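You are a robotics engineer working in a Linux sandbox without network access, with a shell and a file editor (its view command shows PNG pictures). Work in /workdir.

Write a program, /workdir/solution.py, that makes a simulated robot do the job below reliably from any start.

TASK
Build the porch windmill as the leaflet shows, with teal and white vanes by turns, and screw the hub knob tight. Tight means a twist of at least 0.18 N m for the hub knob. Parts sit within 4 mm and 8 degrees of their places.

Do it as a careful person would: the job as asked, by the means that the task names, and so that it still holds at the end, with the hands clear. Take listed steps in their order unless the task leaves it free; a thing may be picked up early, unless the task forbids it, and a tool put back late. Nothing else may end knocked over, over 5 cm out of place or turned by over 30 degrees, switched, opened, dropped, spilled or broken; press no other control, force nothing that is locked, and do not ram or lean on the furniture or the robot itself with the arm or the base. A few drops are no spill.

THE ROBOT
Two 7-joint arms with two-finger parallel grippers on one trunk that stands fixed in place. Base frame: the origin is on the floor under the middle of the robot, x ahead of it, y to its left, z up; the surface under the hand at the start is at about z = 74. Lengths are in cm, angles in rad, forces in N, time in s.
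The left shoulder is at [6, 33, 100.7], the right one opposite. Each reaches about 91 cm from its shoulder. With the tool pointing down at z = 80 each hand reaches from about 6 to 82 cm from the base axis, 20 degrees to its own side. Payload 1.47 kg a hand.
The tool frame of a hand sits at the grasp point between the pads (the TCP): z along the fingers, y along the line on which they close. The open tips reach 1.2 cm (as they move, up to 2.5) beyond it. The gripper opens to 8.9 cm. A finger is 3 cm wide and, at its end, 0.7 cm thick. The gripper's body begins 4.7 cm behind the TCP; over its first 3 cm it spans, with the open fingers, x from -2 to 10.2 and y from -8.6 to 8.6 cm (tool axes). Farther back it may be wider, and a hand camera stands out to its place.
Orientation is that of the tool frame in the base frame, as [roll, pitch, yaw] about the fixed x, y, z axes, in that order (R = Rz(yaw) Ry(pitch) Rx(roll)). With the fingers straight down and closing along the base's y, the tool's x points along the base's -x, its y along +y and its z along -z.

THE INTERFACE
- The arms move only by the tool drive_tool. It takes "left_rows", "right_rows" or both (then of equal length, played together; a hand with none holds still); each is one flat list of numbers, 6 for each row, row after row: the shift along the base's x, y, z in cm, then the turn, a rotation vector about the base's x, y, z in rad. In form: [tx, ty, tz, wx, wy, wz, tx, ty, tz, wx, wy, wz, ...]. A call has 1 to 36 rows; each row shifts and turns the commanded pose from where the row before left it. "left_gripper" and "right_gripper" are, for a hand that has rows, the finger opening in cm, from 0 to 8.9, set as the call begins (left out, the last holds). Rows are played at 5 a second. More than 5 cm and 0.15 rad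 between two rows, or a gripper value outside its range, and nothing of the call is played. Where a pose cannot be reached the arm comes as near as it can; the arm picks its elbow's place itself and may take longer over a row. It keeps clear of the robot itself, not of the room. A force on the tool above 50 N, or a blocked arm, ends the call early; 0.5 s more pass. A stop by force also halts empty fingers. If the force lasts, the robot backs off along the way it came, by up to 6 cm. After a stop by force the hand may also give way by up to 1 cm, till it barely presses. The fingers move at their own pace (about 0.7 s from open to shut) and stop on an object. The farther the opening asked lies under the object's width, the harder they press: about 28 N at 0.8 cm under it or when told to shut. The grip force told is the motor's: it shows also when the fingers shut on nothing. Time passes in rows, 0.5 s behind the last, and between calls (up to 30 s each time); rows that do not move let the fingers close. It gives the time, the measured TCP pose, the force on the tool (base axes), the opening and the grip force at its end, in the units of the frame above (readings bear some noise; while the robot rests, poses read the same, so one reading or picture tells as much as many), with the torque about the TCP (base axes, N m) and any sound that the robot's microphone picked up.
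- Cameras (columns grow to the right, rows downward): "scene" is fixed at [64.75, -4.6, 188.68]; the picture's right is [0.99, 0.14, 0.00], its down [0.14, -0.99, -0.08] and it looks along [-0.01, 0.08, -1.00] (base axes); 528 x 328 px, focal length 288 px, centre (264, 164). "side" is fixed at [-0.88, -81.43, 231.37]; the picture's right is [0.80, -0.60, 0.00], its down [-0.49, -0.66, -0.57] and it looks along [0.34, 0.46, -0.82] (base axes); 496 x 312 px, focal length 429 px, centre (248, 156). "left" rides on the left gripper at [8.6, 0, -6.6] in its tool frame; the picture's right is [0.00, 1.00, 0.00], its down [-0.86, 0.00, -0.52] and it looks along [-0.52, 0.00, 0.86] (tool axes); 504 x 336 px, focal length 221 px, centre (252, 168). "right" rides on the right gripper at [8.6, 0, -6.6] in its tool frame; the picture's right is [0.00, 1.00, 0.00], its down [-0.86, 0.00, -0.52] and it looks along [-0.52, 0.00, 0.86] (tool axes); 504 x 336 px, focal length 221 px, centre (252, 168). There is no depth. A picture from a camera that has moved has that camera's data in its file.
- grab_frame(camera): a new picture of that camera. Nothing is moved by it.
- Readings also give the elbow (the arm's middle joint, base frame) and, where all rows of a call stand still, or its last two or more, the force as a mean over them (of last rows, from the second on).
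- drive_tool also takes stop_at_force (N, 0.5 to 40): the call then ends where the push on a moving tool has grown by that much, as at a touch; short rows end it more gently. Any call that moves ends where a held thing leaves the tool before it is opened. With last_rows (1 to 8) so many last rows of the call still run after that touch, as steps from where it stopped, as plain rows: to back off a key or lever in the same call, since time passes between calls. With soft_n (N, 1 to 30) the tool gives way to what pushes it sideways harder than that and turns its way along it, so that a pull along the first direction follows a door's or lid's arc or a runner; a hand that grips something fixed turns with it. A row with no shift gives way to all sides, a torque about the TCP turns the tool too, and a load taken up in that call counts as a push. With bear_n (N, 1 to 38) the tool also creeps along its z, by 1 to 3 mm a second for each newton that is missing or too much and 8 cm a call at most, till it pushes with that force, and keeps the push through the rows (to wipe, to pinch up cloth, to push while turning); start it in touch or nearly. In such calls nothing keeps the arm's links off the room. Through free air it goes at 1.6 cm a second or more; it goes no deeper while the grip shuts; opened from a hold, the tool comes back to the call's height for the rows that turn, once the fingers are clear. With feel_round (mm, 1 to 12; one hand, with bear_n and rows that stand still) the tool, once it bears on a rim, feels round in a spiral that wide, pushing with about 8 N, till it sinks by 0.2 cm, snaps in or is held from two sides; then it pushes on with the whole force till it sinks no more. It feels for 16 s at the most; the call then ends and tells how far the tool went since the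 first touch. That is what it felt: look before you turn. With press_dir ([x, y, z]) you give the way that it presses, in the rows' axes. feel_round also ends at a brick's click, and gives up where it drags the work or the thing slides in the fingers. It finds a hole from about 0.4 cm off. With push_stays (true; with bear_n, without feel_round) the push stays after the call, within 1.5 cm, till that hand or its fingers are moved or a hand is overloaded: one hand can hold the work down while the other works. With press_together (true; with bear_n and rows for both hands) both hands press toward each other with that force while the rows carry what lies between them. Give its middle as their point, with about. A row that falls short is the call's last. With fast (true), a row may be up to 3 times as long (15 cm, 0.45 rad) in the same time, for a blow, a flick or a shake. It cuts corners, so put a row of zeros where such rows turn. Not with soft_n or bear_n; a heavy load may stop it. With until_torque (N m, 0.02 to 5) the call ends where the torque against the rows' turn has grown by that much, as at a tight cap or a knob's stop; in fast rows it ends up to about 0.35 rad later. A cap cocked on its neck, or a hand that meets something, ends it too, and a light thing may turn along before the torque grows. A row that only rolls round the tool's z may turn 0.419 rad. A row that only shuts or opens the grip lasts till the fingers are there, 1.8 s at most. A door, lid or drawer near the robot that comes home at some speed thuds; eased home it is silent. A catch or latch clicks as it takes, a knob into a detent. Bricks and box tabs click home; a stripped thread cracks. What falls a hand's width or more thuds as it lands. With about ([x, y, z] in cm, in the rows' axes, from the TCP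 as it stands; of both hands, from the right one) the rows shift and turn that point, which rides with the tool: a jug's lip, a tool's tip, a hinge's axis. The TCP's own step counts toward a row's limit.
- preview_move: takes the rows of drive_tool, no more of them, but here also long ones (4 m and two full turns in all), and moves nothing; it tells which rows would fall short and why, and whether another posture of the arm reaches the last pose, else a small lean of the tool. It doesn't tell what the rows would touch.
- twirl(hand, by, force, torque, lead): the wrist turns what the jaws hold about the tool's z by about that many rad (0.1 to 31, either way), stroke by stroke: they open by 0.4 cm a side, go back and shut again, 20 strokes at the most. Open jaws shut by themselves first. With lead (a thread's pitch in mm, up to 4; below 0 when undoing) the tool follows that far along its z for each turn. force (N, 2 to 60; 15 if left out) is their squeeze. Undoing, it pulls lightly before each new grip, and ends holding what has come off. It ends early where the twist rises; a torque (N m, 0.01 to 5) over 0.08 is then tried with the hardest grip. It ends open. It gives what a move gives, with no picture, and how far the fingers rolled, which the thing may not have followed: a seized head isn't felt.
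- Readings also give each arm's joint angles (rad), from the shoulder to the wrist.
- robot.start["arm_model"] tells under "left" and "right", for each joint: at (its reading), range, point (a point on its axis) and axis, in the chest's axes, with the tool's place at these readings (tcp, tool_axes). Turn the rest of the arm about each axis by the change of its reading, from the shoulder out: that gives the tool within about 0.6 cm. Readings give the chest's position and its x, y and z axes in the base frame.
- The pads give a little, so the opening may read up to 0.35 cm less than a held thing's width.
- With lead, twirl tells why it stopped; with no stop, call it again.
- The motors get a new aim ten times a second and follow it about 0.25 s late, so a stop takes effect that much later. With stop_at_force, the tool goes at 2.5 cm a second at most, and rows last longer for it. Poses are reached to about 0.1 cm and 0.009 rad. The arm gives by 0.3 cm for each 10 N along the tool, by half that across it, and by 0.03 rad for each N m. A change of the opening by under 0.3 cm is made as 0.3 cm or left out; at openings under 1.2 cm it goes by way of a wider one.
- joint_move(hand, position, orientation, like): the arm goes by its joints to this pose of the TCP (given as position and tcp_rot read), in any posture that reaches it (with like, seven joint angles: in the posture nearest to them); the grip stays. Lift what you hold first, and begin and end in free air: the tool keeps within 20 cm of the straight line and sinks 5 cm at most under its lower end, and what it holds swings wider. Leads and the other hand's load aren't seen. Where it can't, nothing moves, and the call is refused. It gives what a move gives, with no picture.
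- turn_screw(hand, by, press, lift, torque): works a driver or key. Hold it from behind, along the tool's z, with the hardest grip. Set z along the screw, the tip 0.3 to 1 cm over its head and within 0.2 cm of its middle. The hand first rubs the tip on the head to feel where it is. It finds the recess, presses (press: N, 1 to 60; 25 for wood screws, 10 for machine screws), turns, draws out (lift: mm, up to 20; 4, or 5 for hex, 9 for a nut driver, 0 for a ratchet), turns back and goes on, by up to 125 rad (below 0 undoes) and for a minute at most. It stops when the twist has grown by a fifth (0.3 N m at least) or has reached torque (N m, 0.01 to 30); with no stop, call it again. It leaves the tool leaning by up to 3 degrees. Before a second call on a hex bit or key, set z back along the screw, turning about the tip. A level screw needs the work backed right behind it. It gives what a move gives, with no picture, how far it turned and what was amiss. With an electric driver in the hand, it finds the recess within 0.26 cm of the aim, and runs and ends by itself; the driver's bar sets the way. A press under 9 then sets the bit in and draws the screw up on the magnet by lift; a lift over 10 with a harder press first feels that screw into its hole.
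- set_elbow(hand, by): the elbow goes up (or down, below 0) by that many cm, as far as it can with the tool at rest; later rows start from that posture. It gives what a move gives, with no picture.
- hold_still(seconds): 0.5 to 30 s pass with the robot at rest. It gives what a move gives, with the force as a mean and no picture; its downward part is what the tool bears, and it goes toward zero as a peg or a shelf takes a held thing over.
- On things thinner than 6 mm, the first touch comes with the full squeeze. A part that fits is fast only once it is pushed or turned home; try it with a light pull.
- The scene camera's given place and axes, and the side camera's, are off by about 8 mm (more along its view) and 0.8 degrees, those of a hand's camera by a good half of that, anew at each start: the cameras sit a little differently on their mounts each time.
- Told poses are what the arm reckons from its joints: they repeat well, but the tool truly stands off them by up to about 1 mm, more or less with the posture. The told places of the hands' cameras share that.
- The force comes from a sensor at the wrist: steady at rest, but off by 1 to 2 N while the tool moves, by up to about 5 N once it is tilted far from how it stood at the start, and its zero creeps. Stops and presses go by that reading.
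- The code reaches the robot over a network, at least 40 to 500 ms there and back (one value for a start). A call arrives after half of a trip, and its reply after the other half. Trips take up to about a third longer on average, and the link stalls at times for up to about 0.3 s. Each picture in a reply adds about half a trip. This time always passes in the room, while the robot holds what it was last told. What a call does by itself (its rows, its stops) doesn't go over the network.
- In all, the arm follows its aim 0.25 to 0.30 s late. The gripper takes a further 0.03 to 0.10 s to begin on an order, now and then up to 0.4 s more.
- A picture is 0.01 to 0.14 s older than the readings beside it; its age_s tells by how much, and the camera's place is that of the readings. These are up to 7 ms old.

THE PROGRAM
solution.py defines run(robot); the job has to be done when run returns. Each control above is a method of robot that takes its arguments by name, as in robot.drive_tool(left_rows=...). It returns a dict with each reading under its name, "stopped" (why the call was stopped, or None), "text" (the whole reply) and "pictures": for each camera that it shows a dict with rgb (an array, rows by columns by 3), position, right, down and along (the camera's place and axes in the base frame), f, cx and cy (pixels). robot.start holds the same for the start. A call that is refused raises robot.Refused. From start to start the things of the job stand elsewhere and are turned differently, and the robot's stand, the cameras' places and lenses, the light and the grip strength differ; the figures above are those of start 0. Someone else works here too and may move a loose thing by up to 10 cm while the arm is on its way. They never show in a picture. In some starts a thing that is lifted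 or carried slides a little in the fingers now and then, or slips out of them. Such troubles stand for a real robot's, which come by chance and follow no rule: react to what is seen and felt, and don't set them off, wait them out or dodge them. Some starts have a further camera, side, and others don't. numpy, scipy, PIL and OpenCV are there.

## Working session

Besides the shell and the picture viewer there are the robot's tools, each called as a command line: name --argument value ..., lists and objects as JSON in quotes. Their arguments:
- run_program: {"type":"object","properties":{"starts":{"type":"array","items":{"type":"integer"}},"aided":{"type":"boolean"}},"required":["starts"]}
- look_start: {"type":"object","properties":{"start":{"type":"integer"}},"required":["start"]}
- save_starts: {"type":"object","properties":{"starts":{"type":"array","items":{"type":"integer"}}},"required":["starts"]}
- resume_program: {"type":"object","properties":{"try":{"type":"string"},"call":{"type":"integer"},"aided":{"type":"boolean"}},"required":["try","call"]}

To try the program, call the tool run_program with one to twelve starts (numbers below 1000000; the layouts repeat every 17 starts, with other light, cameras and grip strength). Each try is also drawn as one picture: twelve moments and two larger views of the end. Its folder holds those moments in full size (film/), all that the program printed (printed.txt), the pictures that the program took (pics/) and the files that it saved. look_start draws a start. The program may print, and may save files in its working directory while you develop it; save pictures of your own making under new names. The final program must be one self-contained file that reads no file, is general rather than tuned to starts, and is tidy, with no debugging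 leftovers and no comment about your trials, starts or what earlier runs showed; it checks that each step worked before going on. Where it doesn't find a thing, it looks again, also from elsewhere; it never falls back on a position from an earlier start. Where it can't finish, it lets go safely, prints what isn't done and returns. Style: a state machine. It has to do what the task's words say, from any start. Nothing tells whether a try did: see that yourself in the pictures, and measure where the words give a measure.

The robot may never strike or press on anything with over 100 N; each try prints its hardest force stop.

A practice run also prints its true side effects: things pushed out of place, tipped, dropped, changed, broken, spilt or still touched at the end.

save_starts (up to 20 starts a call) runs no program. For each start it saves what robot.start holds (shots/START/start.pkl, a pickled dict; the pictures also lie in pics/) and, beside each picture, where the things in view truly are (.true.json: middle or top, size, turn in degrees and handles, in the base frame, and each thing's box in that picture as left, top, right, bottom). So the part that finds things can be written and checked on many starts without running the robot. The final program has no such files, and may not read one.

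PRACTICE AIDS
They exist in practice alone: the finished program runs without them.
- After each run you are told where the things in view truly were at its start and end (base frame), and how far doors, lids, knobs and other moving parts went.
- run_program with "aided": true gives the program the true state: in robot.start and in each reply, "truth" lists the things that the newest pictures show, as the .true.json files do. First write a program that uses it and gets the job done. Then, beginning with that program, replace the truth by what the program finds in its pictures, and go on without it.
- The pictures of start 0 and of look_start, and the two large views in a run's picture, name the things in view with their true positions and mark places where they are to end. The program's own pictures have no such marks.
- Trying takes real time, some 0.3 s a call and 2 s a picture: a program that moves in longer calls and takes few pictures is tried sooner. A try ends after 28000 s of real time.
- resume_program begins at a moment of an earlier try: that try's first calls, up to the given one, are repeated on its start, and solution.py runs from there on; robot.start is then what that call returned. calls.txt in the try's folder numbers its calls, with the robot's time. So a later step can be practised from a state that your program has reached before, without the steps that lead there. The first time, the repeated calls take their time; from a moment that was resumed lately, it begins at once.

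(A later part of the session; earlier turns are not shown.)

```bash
        return sorted((joints for joints in found if joints is not None), key=lambda joints: abs(joints[2]))
'''
open('/workdir/dev/d_kin.py','w').write(s)
s=open('/workdir/dev/b_shape.py').read()
s=s.replace('''def finger_blocks''','''def finger_length(opening):
    """How far beyond the TCP the fingers make contact."""
    return tip_reach(opening) + 0.15


def finger_blocks''')
open('/workdir/dev/b_shape.py','w').write(s)
s=open('/workdir/dev/f_find.py').read()
s=s.replace("        self.tilts = [turn(tilt) for tilt in tilts]\n","        self.size = np.linalg.norm(shape.corners - self.middle, axis=1).max()\n        self.tilts = [turn(tilt) for tilt in tilts]\n")
s=s.replace("half = round((np.linalg.norm(self.shape.corners - self.middle, axis=1).max() + 1.2) / CELL)","half = round((self.size + 1.2) / CELL)")
s=s.replace("KINDS = *VANES, HOOP, DISC, STAR, KNOB\n","KINDS = *VANES, HOOP, DISC, STAR, KNOB\nSEAT_HEIGHTS = {HOOP: HUB_TOP, DISC: 5.0, STAR: 6.0, KNOB: STUD_TOP - 0.1}\n")
s=s.replace('''    def emboss(''','''    def coincides(self, other):
        return self.kind.colour == other.kind.colour and np.linalg.norm((self.middle - other.middle)[:2]) < 2.5

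    def emboss(''')
open('/workdir/dev/f_find.py','w').write(s)
E
cat > dev/i_job.py <<'E'


# ---------------------------------------------------------------- the job

STEPS = [TEAL] * 4 + [WHITE] * 4 + [HOOP, DISC, STAR, KNOB]
BOARD_LEVEL = 75.0
SURVEY_SPOTS = {"left": [(66, 46), (58, 27), (66, 8)], "right": [(66, -48), (58, -28), (66, -8)]}
SEARCH_SPOTS = [(x, y) for x in (52, 70, 38) for y in (0, -22, 22, -44, 44, -64, 62)]
NUDGES = [(0, 0), (0, 0), (0.12, 0), (-0.12, 0), (0, 0.11), (0, -0.11), (0.22, 0), (-0.22, 0)]
STEADY, SLIPPED = (0.3, 0.15, 0.06, 0.006, 0.006, 0.04), (0.8, 0.2, 0.5, 0.12, 0.25, 0.15)
PITCH, TIGHT, WELL_TIGHT = 0.125, 0.21, 0.26
MOST_TRIES = 12


class Builder:
    """The state machine. Each state is a method that gives the next state, or None at the end."""

    def __init__(self, robot):
        self.rig = Rig(robot)
        self.hands = [Hand(self.rig, "left"), Hand(self.rig, "right")]
        self.hand = self.table = self.part = self.pick = self.view = self.hold = self.seat = None
        self.failed_picks, self.searches = [], []
        self.tries = self.misses = 0
        self.turned, self.twist, self.free_push = 0.0, 0.0, 0.0

    def run(self):
        state = self.survey
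        while state:
            note("==", state.__name__, self.rig.readings["time_s"])  # dev
            try:
                state = state()
            except Setback as setback:
                print(f"setback: {setback}")
                note("SETBACK", setback)  # dev
                self.tries += 1
                state = self.recover if self.tries <= MOST_TRIES + 3 else None

    # Helpers of the states.

    @property
    def kind(self):
        return STEPS[len(self.table.fitted)]

    @property
    def height(self):
        return self.table.safe_height if self.table else BOARD_LEVEL + 17

    def go(self, hand, goal, grip=None):
        """Bring one hand to a pose, the other one being out of its way."""
        for other in self.hands:
            if other is not hand:
                other.park(self.height)
        self.hand = hand
        hand.travel(goal, self.height, grip)

    def look_down(self, spot, distance, hands=None, yaws=(0.0, 0.7, -0.7, 1.4, -1.4)):
        """A picture from straight above a spot, or from as near to that as a hand gets."""
        spot = np.array([spot[0], spot[1], BOARD_LEVEL + distance])
        hands = sorted(hands or self.hands, key=lambda hand: np.linalg.norm(hand.kinematics.shoulder - spot))
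        for short in (0, 4, 8, 14):
            for hand in hands:
                for yaw in yaws:
                    axes = tool_axes(math.pi + yaw, -0.54)
                    eye = spot + short * unit((hand.kinematics.shoulder - spot) * [1, 1, 0])
                    pose = frame(axes, np.minimum(eye, [82, np.inf, np.inf]) - axes @ MOUNT[:3, 3])
                    if hand.reaches(pose):
                        self.go(hand, pose, WIDE_OPEN)
                        return hand.look()
        raise Setback("no hand can look at that spot")

    def in_hand(self):
        return self.hold is not None and abs(self.hand.opening - self.pick.width) < 0.25 * self.pick.width + 0.2

    def measure_hold(self, view, screens=()):
        """See how the part sits in the fingers; tells whether it is seen there at all."""
        pose, tips = view.tool @ self.hold, view.tool @ frame(None, 2 * Z)
        steady = self.kind.fit(Guess(pose, STEADY, tips), [view], screens, 7)
        fits = [(self.kind.match(steady, [view], screens) + 0.05, steady)]
        for swivel in (0.0, 0.2, -0.2, 0.5, -0.5):
            if max(match for match, _ in fits) < 0.8 or not swivel:
                start = twisted(tips, [0, 0, 0, 0, swivel, 0]) @ inverse(tips) @ pose
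                slipped = self.kind.fit(Guess(start, SLIPPED, tips), [view], screens, 14)
                fits.append((self.kind.match(slipped, [view], screens) - 0.1 * abs(swivel), slipped))
        match, seen = max(fits, key=lambda fit: fit[0])
        note("hold", tw(pose, seen), np.array([fit[0] for fit in fits]), self.hand.opening); draw(view, self.kind, seen)  # dev
        if match > 0.35:
            self.hold = inverse(view.tool) @ seen
        return match > 0.35

    def let_go(self, slack):
        self.hand.grip(self.hand.opening + slack)
        self.hold = None

    # Finding.

    def survey(self):
        """Look over the whole table, and learn from the back and the fingers how the cameras sit."""
        views = []
        for hand in self.hands:
            own = [self.look_down(spot, 33, [hand], (0.0,)) for spot in SURVEY_SPOTS[hand.name]]
            find_fingers(own)
            views += own
        for _, spot, yaw in BACK.sightings(views, BOARD_LEVEL, 0.2, 1):
            back = calibrate(views, BACK.shape, flat_pose([*spot[:2], BOARD_LEVEL], wrap(yaw, EIGHTH)))
            close = [self.look_down(back[:3, 3], 25, [hand], (-1.5 * hand.side, -0.8 * hand.side)) for hand in self.hands[::-1]]
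            back = calibrate(views + close, BACK.shape, back)
            note("cal", back[:3, 3], [tw(np.eye(4), h.camera.correction) for h in self.hands], [round(agreement(BACK.shape, back, [v]), 2) for v in close])  # dev
            if all(agreement(BACK.shape, back, [view]) > 0.7 for view in close):
                self.table = Table(views, flat_pose(back[:3, 3], wrap(yaw_of(back), EIGHTH)))
                note("parts", [(p.kind.name, np.round(p.middle, 1).tolist(), round(math.degrees(tilt_of(p.pose)))) for p in self.table.loose]); keep(self.table)  # dev
                return self.select
        raise Setback("the windmill's back was not found")

    def select(self):
        """Choose the next part in the leaflet's order: of several alike, the one that is easiest to take."""
        if len(self.table.fitted) == len(STEPS):
            return self.check
        if self.tries >= MOST_TRIES:
            return self.finish
        parts = [part for part in self.table.loose if part.kind is self.kind]
        picks = [choose_pick(self.table, self.hands, part, self.failed_picks) for part in parts]
        if not parts:
            return self.search
        self.part = min(zip(parts, picks), key=lambda pair: pair[1].cost if pair[1] else math.inf)[0]
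        return self.inspect

    def search(self):
        """Look from further places for a part that is not where it was last seen, the nearest first."""
        if not self.searches:
            last = self.hand.aim[:2, 3]
            self.searches = [last] + sorted(SEARCH_SPOTS, key=lambda spot: np.linalg.norm(spot - last))
            self.tries += 3
        while self.searches and not any(part.kind is self.kind for part in self.table.loose):
            self.table.update([self.look_down(self.searches.pop(0), 30)])
        return self.select

    def inspect(self):
        """Look down on the chosen part and its neighbours as they lie now, and plan the grasp."""
        last = self.part.middle
        self.table.loose.remove(self.part)
        self.view = self.look_down(last - 2 * X, 24)
        self.table.update([self.view])
        near = [part for part in self.table.loose if part.kind is self.kind and np.linalg.norm(part.middle - last) < 14]
        if not near:
            note("not there", last)  # dev
            self.tries += 1
            return self.select
        self.part = min(near, key=lambda part: np.linalg.norm(part.middle - last))
        note(self.kind.name, self.part.middle, "moved", self.part.middle - last, "match", self.part.match, "tilt", math.degrees(tilt_of(self.part.pose))); draw(self.view, self.kind, self.part.pose)  # dev
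        return self.approach

    # Taking.

    def approach(self):
        """Stand the hand off the part and measure it from there, till plan and picture agree."""
        views, part = [self.view], self.part
        for _ in range(3):
            pick = choose_pick(self.table, self.hands, part, self.failed_picks)
            if pick is None:
                break
            self.go(pick.hand, backed_off(pick.tool), min(WIDE_OPEN, pick.opening + 3))
            views.append(pick.hand.look())
            planned = part.pose
            part.pose, part.match = refine(part, views, self.table.heights([]))
            change = twist_between(planned, part.pose)
            note("pick", pick.hand.name, "cost %.1f" % pick.cost, "open %.1f" % pick.opening, tw(planned @ frame(tool_axes(0)), pick.tool), "change", tw(planned, part.pose), part.match); draw(views[-1], self.kind, part.pose)  # dev
            if part.kind.match(part.pose, views[-1:]) < 0.4:
                break
            self.pick = choose_pick(self.table, [pick.hand], part, self.failed_picks, pick.tool)
            if self.pick and self.pick.cost < pick.cost + 2:
                return self.grasp
        self.tries += 1
        return self.select

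    def grasp(self):
        """Go down round the part, see that it is still there, shut the fingers and lift it."""
        hand, pick, part = self.hand, self.pick, self.part
        hand.glide(backed_off(pick.tool, 4.0), grip=pick.opening)
        stopped = hand.glide(pick.tool, 0.5, 2, stop_at_force=5)
        view = hand.look()
        there = part.kind.match(part.kind.fit(Guess(part.pose, (0.15, 0.15, 0.1, 0.02, 0.02, 0.02)), [view], reach=4), [view])
        note("down", stopped, hand.pose[:3, 3] - pick.tool[:3, 3], hand.push, there); draw(view, self.kind, part.pose)  # dev
        if np.linalg.norm(hand.pose[:3, 3] - pick.tool[:3, 3]) < 0.35 and there > 0.3:
            hand.grip(0.0)
            self.hold = inverse(view.tool) @ part.pose
            if self.in_hand():
                self.table.loose.remove(part)
                hand.rise(3.0, step=1.0)
                return self.weigh_up
            note("bad width", hand.opening)  # dev
            self.let_go(pick.opening - hand.opening)
        hand.glide(backed_off(pick.tool), 2.0)
        self.failed_picks.append(pick.tool)
        self.tries += 1
        return self.select

    def weigh_up(self):
        """See how the lifted part is held, and whether it can go straight to a seat."""
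        self.misses = 0
        self.hand.rise(0.0, rest=1)
        seen = self.in_hand() and self.measure_hold(self.hand.look())
        if not self.in_hand():
            return self.recover
        self.seat = choose_seat(self.table, self.hand, self.kind, self.hold, self.pick.width) if seen else None
        return self.stage if self.seat is None else self.hover

    def stage(self):
        """Set the part down on a free spot, to be taken again with a better hold or by the other hand."""
        self.tries += 1
        hand, kind = self.hand, self.kind
        tool = choose_stage(self.table, self.hands, hand, kind, self.hold, self.pick.width)
        if tool is None:
            tool = self.pick.tool
        self.go(hand, shifted(tool, 4 * Z))
        before = self.hold
        if self.in_hand() and self.measure_hold(hand.look()) and np.abs(twist_between(before, self.hold)[3:]).max() > 0.15:
            return self.stage if self.tries < MOST_TRIES else self.finish
        if not self.in_hand():
            return self.recover
        lowest = [carry(tool @ hold, kind.shape.corners)[:, 2].min() for hold in (before, self.hold)]
        stopped = hand.glide(shifted(tool, (lowest[0] - lowest[1]) * Z), 0.4, stop_at_force=4)
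        self.table.loose.append(Part(kind, hand.pose @ self.hold))
        note("staged", self.table.loose[-1].middle, math.degrees(tilt_of(self.table.loose[-1].pose)), stopped, hand.push)  # dev
        self.let_go(1.0)
        hand.rise(4.0, step=1.5)
        return self.select

    # Fitting.

    def hover(self):
        """Hold the part over its seat, and measure both in one picture."""
        hand, table = self.hand, self.table
        goal = table.back @ hovering(self.kind, self.seat) @ inverse(self.hold)
        if self.misses:
            hand.glide(shifted(hand.aim, (goal[2, 3] - hand.aim[2, 3]) * Z), 1.5, 2)
        else:
            self.go(hand, goal)
        if not self.in_hand():
            return self.recover
        view = hand.look()
        if not self.measure_hold(view, table.screens) or self.misses == len(NUDGES):
            return self.stage
        if not table.find_back(view, [(self.kind.shape, view.tool @ self.hold)]):
            self.seat = None
            return self.stage
        goal = table.back @ self.seat @ inverse(self.hold)
        if not can_fit(self.kind, self.hold, self.pick.width) or hand.kinematics.spare_reach(goal) < 0.3:
            return self.stage
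        return self.lower

    def lower(self):
        """Bring the part straight down into its keyhole or onto the stud; where it meets a rim, go up again."""
        hand, kind = self.hand, self.kind
        goal = self.table.back @ shifted(self.seat, self.seat[:3, :2] @ NUDGES[self.misses]) @ inverse(self.hold)
        rim = HUB_TOP - WHEEL_TOP if kind in VANES else STUD_TOP - self.seat[2, 3]
        end = rim - entry_depth(self.hold) if kind in VANES else 0.05 if kind is not KNOB else -0.35
        hand.glide(shifted(goal, (hand.aim[2, 3] - goal[2, 3]) * Z))
        self.free_push = hand.push
        stopped = hand.glide(shifted(goal, (rim + 0.5) * Z), 0.5, stop_at_force=5)
        stopped = stopped or hand.glide(shifted(goal, end * Z), 0.15 if kind in (*VANES, KNOB) else 0.25, 1, stop_at_force=5)
        above = hand.pose[2, 3] - goal[2, 3]
        note("lowered", "above %.2f end %.2f" % (above, end), hand.reading("ft_force"), (stopped or "")[:70], hand.pose[:2, 3] - goal[:2, 3], truth(hand, kind))  # dev
        if not self.in_hand():
            return self.verify
        if kind is KNOB:
            if abs(above) < 0.3 and (stopped or hand.push > self.free_push + 1.5):
                return self.engage
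        elif above < end + (0.2 if kind in VANES else 0.35):
            return self.verify
        self.misses += 1
        return self.hover

    def verify(self):
        """Let go, and see from above that the part lies in its place."""
        hand, kind, table = self.hand, self.kind, self.table
        if self.hold is not None:
            hand.grip(self.pick.width + (0.6 if kind in VANES else 1.2))
            hand.rise(0.0, rest=2)
            self.hold = None
        hand.rise(2.5, step=1.0)
        hand.glide(hand.above(hand.aim, table.level + STUD_TOP + 5.5), 3.0, 3, 6.0 if kind in VANES else WIDE_OPEN)
        view = hand.look()
        table.find_back(view, [(kind.shape, table.back @ self.seat)])
        seat = table.back @ self.seat
        pose, match = locate_near(kind, seat, view, table.screens)
        miss = twist_between(seat, pose)
        note("seated", tw(seat, pose), match, truth(hand, kind)); draw(view, kind, pose)  # dev
        self.part = Part(kind, pose, match)
        if match > 0.45 and in_place(kind, miss):
            table.fitted.append(Part(kind, self.seat))
            self.tries, self.failed_picks, self.searches = 0, [], []
            return self.select
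        self.tries += 1
        if kind in VANES and match > 0.45 and np.linalg.norm(miss[:2]) < 0.5 and miss[2] < 1.6 and self.tries % 3:
            return self.press
        table.loose.append(self.part)
        return self.select

    def press(self):
        """Push a vane that hangs in its keyhole home with the tips of the shut fingers."""
        tips = (0.6, 0, HUB_TOP - WHEEL_TOP - 0.3)
        for lean in (0.0, 0.12, 0.24):
            tool = pinch(self.table.back @ self.seat @ flat_pose(tips, math.pi), 0.0, -lean, (0, 0, 0))
            if self.hand.reaches(tool, shifted(tool, 7 * Z)):
                self.go(self.hand, shifted(tool, 7 * Z), 0.0)
                self.hand.glide(tool, 0.3, stop_at_force=8)
                break
        return self.verify

    # Screwing the knob on.

    def stroke(self, press, **options):
        """Turn the knob clockwise as far as the wrist safely goes, bearing down so that the back stays put."""
        hand = self.hand
        angle, before = -WOUND_BACK - hand.roll, hand.roll
        if angle < 0.1:
            return None
        hand.rise(-press, step=0.3)
        stopped = hand.revolve(self.table.back[:3, 3], -angle, 0.2, PITCH * angle / (2 * math.pi), **options)
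        self.turned += hand.roll - before
        note("stroke", "%.2f turns" % (self.turned / 6.283), hand.reading("ft_force"), hand.twist, hand.pose[2, 3], (stopped or "")[:70])  # dev
        if not stopped:
            hand.rise(press, step=0.5)
        return stopped

    def regrip(self, roll):
        """Let go of the knob, wind the wrist back to this roll, and take the knob again on its axis."""
        hand, centre = self.hand, self.table.back[:3, 3]
        hand.grip(self.pick.width + 1.3)
        sunk = min(PITCH * self.turned / (2 * math.pi), 0.62)
        height = centre[2] + SEAT_HEIGHTS[KNOB] - sunk + 0.7 + finger_length(self.pick.width)
        hand.glide(frame(tool_axes(yaw_of(hand.aim) + math.pi), [*centre[:2], height]))
        if abs(hand.roll - roll) > 0.05:
            hand.revolve(centre, hand.roll - roll, 0.4)
        hand.grip(0.0)
        return self.in_hand()

    def engage(self):
        """Give the knob its first turn, and try with a light pull that the thread has taken."""
        hand = self.hand
        hand.glide(shifted(hand.aim, (hand.pose[2, 3] - hand.aim[2, 3]) * Z))
        self.turned = 0.0
        self.stroke(0.4, until_torque=0.15)
        hand.glide(shifted(hand.aim, (hand.pose[2, 3] - hand.aim[2, 3] + 0.35) * Z), 0.12, 3)
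        pull = self.free_push - hand.push
        note("pull", pull, truth(hand, KNOB))  # dev
        if pull > 1.0:
            hand.rise(-0.35, step=0.2)
            return self.run_down
        hand.rise(1.5, step=0.5)
        hand.revolve(self.table.back[:3, 3], hand.roll - WOUND_BACK, 0.4)
        self.misses += 1
        return self.hover

    def run_down(self):
        """Turn the knob down stroke by stroke till it meets the star."""
        while self.turned < 16 * math.pi:
            if not self.regrip(WOUND_BACK):
                return self.recover
            if self.stroke(0.7, until_torque=0.13):
                return self.tighten
        return self.check

    def tighten(self):
        """Go on in small steps, reading the twist at rest, till it is well over what the job asks."""
        hand = self.hand
        for press in (0.7, 1.0, 0.45):
            if not self.regrip(min(hand.roll, 0.0)):
                return self.recover
            hand.rise(-press, step=0.3)
            zero = np.mean([hand.rise(0.0) or hand.twist for _ in range(4)])
            twists, floor = [0.0, 0.0], hand.pose[2, 3] - 0.45
            while len(twists) < 16 and np.mean(twists[-3:]) < WELL_TIGHT and hand.pose[2, 3] > floor:
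                hand.revolve(self.table.back[:3, 3], -0.05, 0.05)
                twists.append(hand.twist - zero)
            peak = np.convolve(twists, np.ones(3) / 3).max()
            note("tighten", "zero %.3f" % zero, np.array(twists), hand.push, "peak %.3f" % peak, truth(hand, KNOB), truth(hand, BACK), truth(hand, STAR))  # dev
            self.twist = max(self.twist, peak)
            hand.glide(shifted(hand.aim, (hand.pose[2, 3] - hand.aim[2, 3]) * Z), 0.3, grip=self.pick.width + 1.3)
            if peak < 0.1:
                self.turned += 0.7
                return self.run_down
            if self.twist > WELL_TIGHT - 0.02:
                break
        return self.check

    # Ending, and going on after trouble.

    def check(self):
        """Take the hand off the knob and see that the knob is down on the star."""
        self.let_go(0.0)
        self.hand.rise(5.0, step=1.5, grip=WIDE_OPEN)
        self.table.fitted.append(Part(KNOB, flat_pose((SEAT_HEIGHTS[STAR] + 0.9) * Z, 0.0)))
        return self.finish

    def recover(self):
        """Get the hand clear; a part that it still holds is set down, one that it lost is looked for."""
        if self.table is None:
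            return self.survey if self.tries < 4 else self.finish
        self.hand.aim = self.hand.pose
        self.hand.rise(3.0, step=1.0)
        if self.in_hand():
            return self.stage
        note("LOST" if self.hold is not None else "recover", self.hand.pose[:3, 3])  # dev
        self.hold, self.searches = None, []
        self.tries += 1
        self.table.update([self.look_down(self.hand.aim[:2, 3], 30)])
        return self.select

    def finish(self):
        """Put both hands out of the way and tell what is not done."""
        for hand in sorted(self.hands, key=lambda hand: hand is not self.hand):
            hand.park(self.height)
        missing = [kind.name for kind in STEPS[len(self.table.fitted) if self.table else 0:]]
        if missing:
            print("not fitted:", ", ".join(missing))
        if self.twist < TIGHT:
            print("the hub knob is not known to be tight")
        if not missing and self.twist >= TIGHT:
            print(f"the windmill is built; the knob took {self.twist:.2f} N m")
        return None


def run(robot):
    Builder(robot).run()
E
cat >> dev/f_find.py <<'E'


def refine(part, views, ground):
    """A part's pose and its match, measured anew with a further picture."""
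    kind, views = part.kind, views[-3:]
    pose = kind.fit(Guess(part.pose, LOOSE, frame(None, part.middle)), views, reach=8)
    fresh = identify(kind, carry(pose, kind.middle), yaw_of(pose), views, ground)
    match = kind.match(pose, views) - 0.04 - 0.02 * tilt_of(pose)
    return (pose, match) if match > fresh.match else (fresh.pose, fresh.match)


def locate_near(kind, seat, view, screens):
    """The pose and match of a part that was let go over its seat: home, or hanging above it."""
    best = None
    for lift, spread in [(0.0, (0.1, 0.1, 0.06, 0.015, 0.015, 0.06))] + [(lift, LOOSE) for lift in (0.0, 0.8, 2.0)]:
        pose = kind.fit(Guess(shifted(seat, lift * Z), spread), [view], screens, 8)
        match = kind.match(pose, [view], screens) - (0.05 if spread is LOOSE else 0.0)
        if best is None or match > best[1]:
            best = pose, match
        if best[1] > 0.8:
            break
    return best


def in_place(kind, miss):
    """Whether a part that is off its seat by this twist counts as seated."""
    turned = abs(wrap(miss[5], kind.period)) if kind.period else 0.0
    return np.linalg.norm(miss[:2]) < 0.3 and miss[2] < 0.25 and np.linalg.norm(miss[3:5]) < 0.08 and turned < 0.09
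E
python3 - <<'E'
s=open('/workdir/dev/h_plan.py').read()
s=s.replace('''def choose_pick(table, hands, part, avoid=()):
    """The best way to pick a part up; one that leads straight to a seat spares setting it down in between."""''','''def choose_pick(table, hands, part, avoid=(), near=None):
    """The best way to pick a part up, near a pose if one is given; a detour by way of a free spot costs more."""''')
s=s.replace('''        if grasp.tool[2, 2] > -0.65:
            continue
''','''        if grasp.tool[2, 2] > -0.65 or near is not None and not alike(grasp.tool, near, 2.5):
            continue
''')
s=s.replace("cost += 4 * sum(np.abs(twist_between(grasp.tool, failed) * [1, 1, 1, 8, 8, 8]).max() < 1 for failed in avoid)","cost += 4 * sum(alike(grasp.tool, failed, 0.8) for failed in avoid)")
s=s.replace('''def choose_pick(''','''def alike(tool, other, within):
    return np.abs(twist_between(tool, other) * [1, 1, 1, 8, 8, 8]).max() < within


def choose_pick(''',1)
open('/workdir/dev/h_plan.py','w').write(s)
E
cat > dev/x_dev.py <<'E'


import pickle, os, time, traceback
np.set_printoptions(precision=2, suppress=True, linewidth=250)
DEV = dict(out=None, n=0, log=[], spy=None)
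TRUE_NAMES = {'teal vane': 'windmill vane', 'white vane': 'windmill vane', 'hoop': 'spoked hoop', 'disc': 'hub disc', 'star': 'barn star', 'knob': 'hub knob', 'back': 'windmill back'}
def note(*a):
    a = [round(float(x), 2) if isinstance(x, (float, np.floating)) else x for x in a]
    if DEV['out'] is None: DEV['out'] = open('out.txt', 'w')
    print(*a, file=DEV['out']); DEV['out'].flush()
def tw(a, b):
    t = twist_between(a, b); return np.r_[t[:3], np.degrees(t[3:])]
def keep(table):
    DEV['table'] = dict(ground=table.ground.astype(np.float16), clutter=table.clutter.astype(np.float16), bare=table.bare, heights=table.heights().astype(np.float16))
def draw(view, kind, pose):
    e = DEV['log'][view.index]; e.setdefault('fits', []).append((kind.name, pose)); e['correction'] = view.camera.correction; e['gains'] = view.camera.gains
    note('   #%d' % view.index)
def truth(hand, kind):
    if not DEV['spy'].start.get('truth'): return ''
    T = [t for t in hand.rig.robot.r.grab_frame(camera=hand.name).get('truth') or [] if t['name'] == TRUE_NAMES[kind.name]]
    if not T: return ''
    t = min(T, key=lambda t: np.linalg.norm(np.array(t['centre']) - hand.pose[:3, 3]))
    return 'TRUE', t['centre'], t['yaw'], t['tilt']
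_look = Hand.look
def look(self):
    v = _look(self); v.index = len(DEV['log']) - 1; return v
Hand.look = look
class Spy:
    def __init__(s, robot):
        s.r = robot; s.start = robot.start; s.Refused = robot.Refused; s.last = robot.start; s.calls = 0
    def __getattr__(s, control):
        def f(**a):
            rep = getattr(s.r, control)(**a)
            if control == 'grab_frame':
                DEV['log'].append(dict(name=str(len(DEV['log'])), cam=a['camera'], pic=rep['pictures'][a['camera']], truth=rep.get('truth'), read={k: v for k, v in s.last.items() if k not in ('pictures', 'text', 'truth', 'arm_model')}))
            else:
                s.last = rep
                extra = [l for l in rep['text'].split('\n') if not any(k in l for k in ('left_', 'right_', 'chest', 'time_s', 'joints allow', 'changed by as much', 'torque grew', 'stops so far'))]
                if extra: note('   !!', rep['time_s'], control, extra)
            return rep
        return f
_run = run
def run(robot):
    DEV['spy'] = Spy(robot); t0 = time.process_time()
    try: _run(DEV['spy'])
    except Exception: note(traceback.format_exc()); raise
    finally:
        note('cpu', time.process_time() - t0)
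        pickle.dump(DEV['log'], open('log.pkl', 'wb')); pickle.dump(DEV.get('table'), open('table.pkl', 'wb'))
E
cat > dev/t_plan.py <<'E'
exec(open('/workdir/dev/env.py').read())
def note(*a): pass
class Bot:
    Refused=KeyError
    def __init__(s): s.start=pickle.load(open('/workdir/shots/0/start.pkl','rb'))
rig=Rig(Bot()); hands=[Hand(rig,'left'),Hand(rig,'right')]; ims=[]
for r in sorted(glob.glob('/workdir/runs/005*')):
    L=load(os.path.basename(r)); V,cams=views_of(L); t0=time.time()
    for h in cams: find_fingers([v for v in V if v.hand==h])
    _,spot,yaw=next(BACK.sightings(V,75,0.1)); back=calibrate(V,BACK.shape,flat_pose([*spot[:2],75],wrap(yaw,EIGHTH)))
    T=Table(V,back); out=[]; t1=time.time()
    for p in sorted(T.loose,key=lambda p:KINDS.index(p.kind)):
        k=choose_pick(T,hands,p); s='%s:'%p.kind.name[:2]+('%s%.1f'%(k.hand.name[0],k.cost) if k else 'NONE')
        if k and k.cost>=8:
            rest=T.loose; T.loose=[q for q in rest if q is not p]; hold=inverse(k.tool)@p.pose
            st=choose_stage(T,hands,k.hand,p.kind,hold,k.width); T.loose=rest
            s+='->'+('NOSTAGE' if st is None else '(%d,%d,t%d)'%(*st[:2,3],math.degrees(tilt_of(st@hold))))
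        out.append(s)
    print(r[-2:],*out,'%.1f %.1f'%(t1-t0,time.time()-t1))
    ims.append(np.dstack([np.clip((T.clutter-74)*9,0,255),np.clip((T.heights()-73.5)*55,0,255),T.bare*90]).astype(np.uint8)[::-1])
sheet(ims,['']*8,8,'/workdir/tmp/a.png',.7)
E
python3 dev/t_plan.py
```

```text
19 te:l0.0 te:l0.0 te:l0.0 wh:l0.0 wh:l0.0 wh:r0.0 wh:r0.0 ho:r0.0 di:r2.9 st:r0.0 kn:r0.0 4.3 1.3
20 te:l0.0 te:l0.0 te:l0.0 te:l0.0 wh:l0.0 wh:l0.0 wh:r0.0 wh:r0.0 ho:r0.0 di:r0.0 st:r0.0 kn:r0.0 4.6 1.2
24 te:l0.0 te:l0.0 te:l0.0 te:l0.0 wh:l0.0 wh:l0.0 wh:r0.0 wh:r0.0 ho:r0.0 di:r0.7 st:r0.0 kn:r12.1->(49,3,t0) 4.3 1.6
25 te:l0.0 te:l0.0 te:l0.0 te:l0.0 wh:l0.0 wh:l0.0 wh:r0.0 wh:r0.0 ho:r0.7 di:r0.7 st:r0.6 kn:r0.0 4.2 1.5
28 te:l0.0 te:l0.0 te:l0.0 te:l0.0 wh:l0.0 wh:l0.0 wh:r1.0 ho:r0.0 di:r0.7 st:r0.0 kn:r0.0 4.3 1.3
30 te:l0.0 te:l0.0 te:l0.0 te:l0.0 wh:l0.0 wh:r0.0 wh:l0.0 wh:r0.0 ho:r0.0 st:r0.0 kn:r0.0 4.6 1.3
32 te:l0.0 te:l0.0 te:l0.0 te:l1.0 wh:r0.0 wh:l0.0 wh:l0.0 wh:r0.0 ho:r0.0 di:r2.9 st:r0.0 kn:r0.0 5.0 1.3
33 te:l0.0 te:l0.0 te:l0.0 te:l0.0 wh:l0.0 wh:l0.0 wh:r0.0 ho:r0.0 di:r0.0 st:r0.0 kn:r0.0 3.9 1.4
```

View /workdir/tmp/a.png

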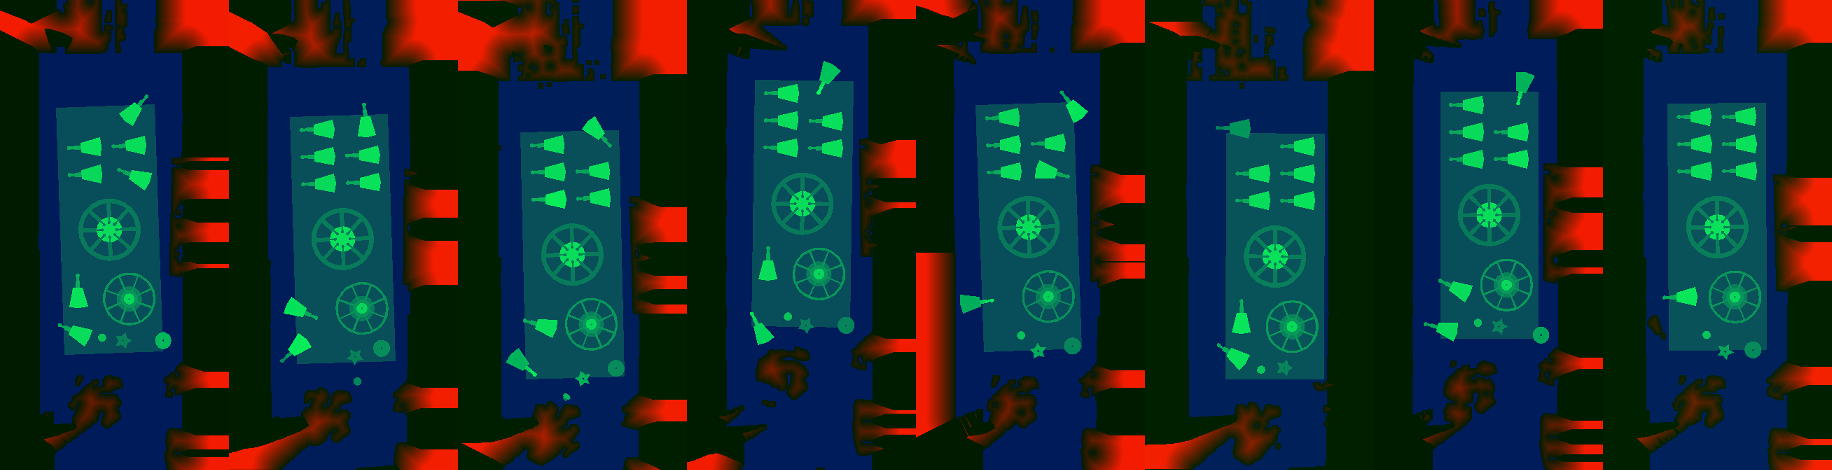

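```bash
cd /workdir && ls -la . dev && cat dev/mk.sh && wc -l dev/[a-k]_*.py
```

```text
.:
total 76
drwxr-xr-x  9 agent agent  4096 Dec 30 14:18 .
drwxr-xr-x 22 root  root   4096 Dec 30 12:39 ..
drwxr-xr-x  2 agent agent  4096 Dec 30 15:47 __pycache__
drwxr-xr-x  2 agent agent  4096 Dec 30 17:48 dev
drwxr-xr-x  2 agent agent  4096 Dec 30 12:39 pics
drwxr-xr-x 21 agent agent  4096 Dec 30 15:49 runs
drwxr-xr-x 19 agent agent  4096 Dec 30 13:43 shots
-rw-r--r--  1 agent agent 29742 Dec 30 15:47 solution.py
drwxr-xr-x  3 agent agent  4096 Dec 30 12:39 start0
drwxr-xr-x  2 agent agent  4096 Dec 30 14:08 tmp

dev:
total 240
drwxr-xr-x 2 agent agent  4096 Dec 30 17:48 .
drwxr-xr-x 9 agent agent  4096 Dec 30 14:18 ..
-rw-r--r-- 1 agent agent  1480 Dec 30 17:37 a_base.py
-rw-r--r-- 1 agent agent  8806 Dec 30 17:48 b_shape.py
-rw-r--r-- 1 agent agent 12774 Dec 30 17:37 c_view.py
-rw-r--r-- 1 agent agent  2510 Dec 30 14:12 col.py
-rw-r--r-- 1 agent agent  4316 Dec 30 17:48 d_kin.py
-rw-r--r-- 1 agent agent  6027 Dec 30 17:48 e_hand.py
-rw-r--r-- 1 agent agent  1383 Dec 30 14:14 env.py
-rw-r--r-- 1 agent agent  8129 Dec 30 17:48 f_find.py
-rw-r--r-- 1 agent agent  5450 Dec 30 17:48 g_table.py
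-rw-r--r-- 1 agent agent 10188 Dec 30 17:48 h_plan.py
-rw-r--r-- 1 agent agent 21010 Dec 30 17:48 i_job.py
-rw-r--r-- 1 agent agent  1292 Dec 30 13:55 kin0.py
-rw-r--r-- 1 agent agent   873 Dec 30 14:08 m1.py
-rw-r--r-- 1 agent agent  1744 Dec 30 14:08 m2.py
-rw-r--r-- 1 agent agent  1291 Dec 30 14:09 m3.py
-rw-r--r-- 1 agent agent  8145 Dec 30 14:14 meas.py
-rwxr-xr-x 1 agent agent   165 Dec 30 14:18 mk.sh
-rw-r--r-- 1 agent agent  3895 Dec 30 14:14 old_shape.py
-rw-r--r-- 1 agent agent  1345 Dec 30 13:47 p1.py
-rw-r--r-- 1 agent agent  1431 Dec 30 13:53 p2.py
-rw-r--r-- 1 agent agent  1569 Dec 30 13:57 p3.py
-rw-r--r-- 1 agent agent   442 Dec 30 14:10 p4.py
-rw-r--r-- 1 agent agent  3387 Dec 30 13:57 probe_lib.py
-rw-r--r-- 1 agent agent   315 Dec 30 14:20 s1.py
-rw-r--r-- 1 agent agent  1385 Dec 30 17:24 t_cal.py
-rw-r--r-- 1 agent agent   676 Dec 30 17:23 t_cal2.py
-rw-r--r-- 1 agent agent  1120 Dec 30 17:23 t_fin.py
-rw-r--r-- 1 agent agent  1548 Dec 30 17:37 t_find.py
-rw-r--r-- 1 agent agent  1463 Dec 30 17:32 t_find2.py
-rw-r--r-- 1 agent agent   645 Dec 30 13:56 t_kin.py
-rw-r--r-- 1 agent agent   746 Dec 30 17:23 t_lay.py
-rw-r--r-- 1 agent agent  1320 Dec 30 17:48 t_plan.py
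-rw-r--r-- 1 agent agent   704 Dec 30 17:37 t_sink.py
-rw-r--r-- 1 agent agent   748 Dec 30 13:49 vw.py
-rw-r--r-- 1 agent agent  2939 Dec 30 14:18 x1.py
-rw-r--r-- 1 agent agent  3486 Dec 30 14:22 x2.py
-rw-r--r-- 1 agent agent  1284 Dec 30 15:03 x3.py
-rw-r--r-- 1 agent agent   681 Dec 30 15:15 x4.py
-rw-r--r-- 1 agent agent  1263 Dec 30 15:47 x5.py
-rw-r--r-- 1 agent agent  2706 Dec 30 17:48 x_dev.py
-rw-r--r-- 1 agent agent  1876 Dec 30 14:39 x_lib.py
#!/bin/bash
cd /workdir
cat dev/[a-k]_*.py > solution.py
for f in "$@"; do cat dev/$f.py >> solution.py; done
python3 -m py_compile solution.py && wc -l solution.py
   68 dev/a_base.py
  187 dev/b_shape.py
  242 dev/c_view.py
   79 dev/d_kin.py
  132 dev/e_hand.py
  169 dev/f_find.py
  104 dev/g_table.py
  194 dev/h_plan.py
  425 dev/i_job.py
 1600 total
```

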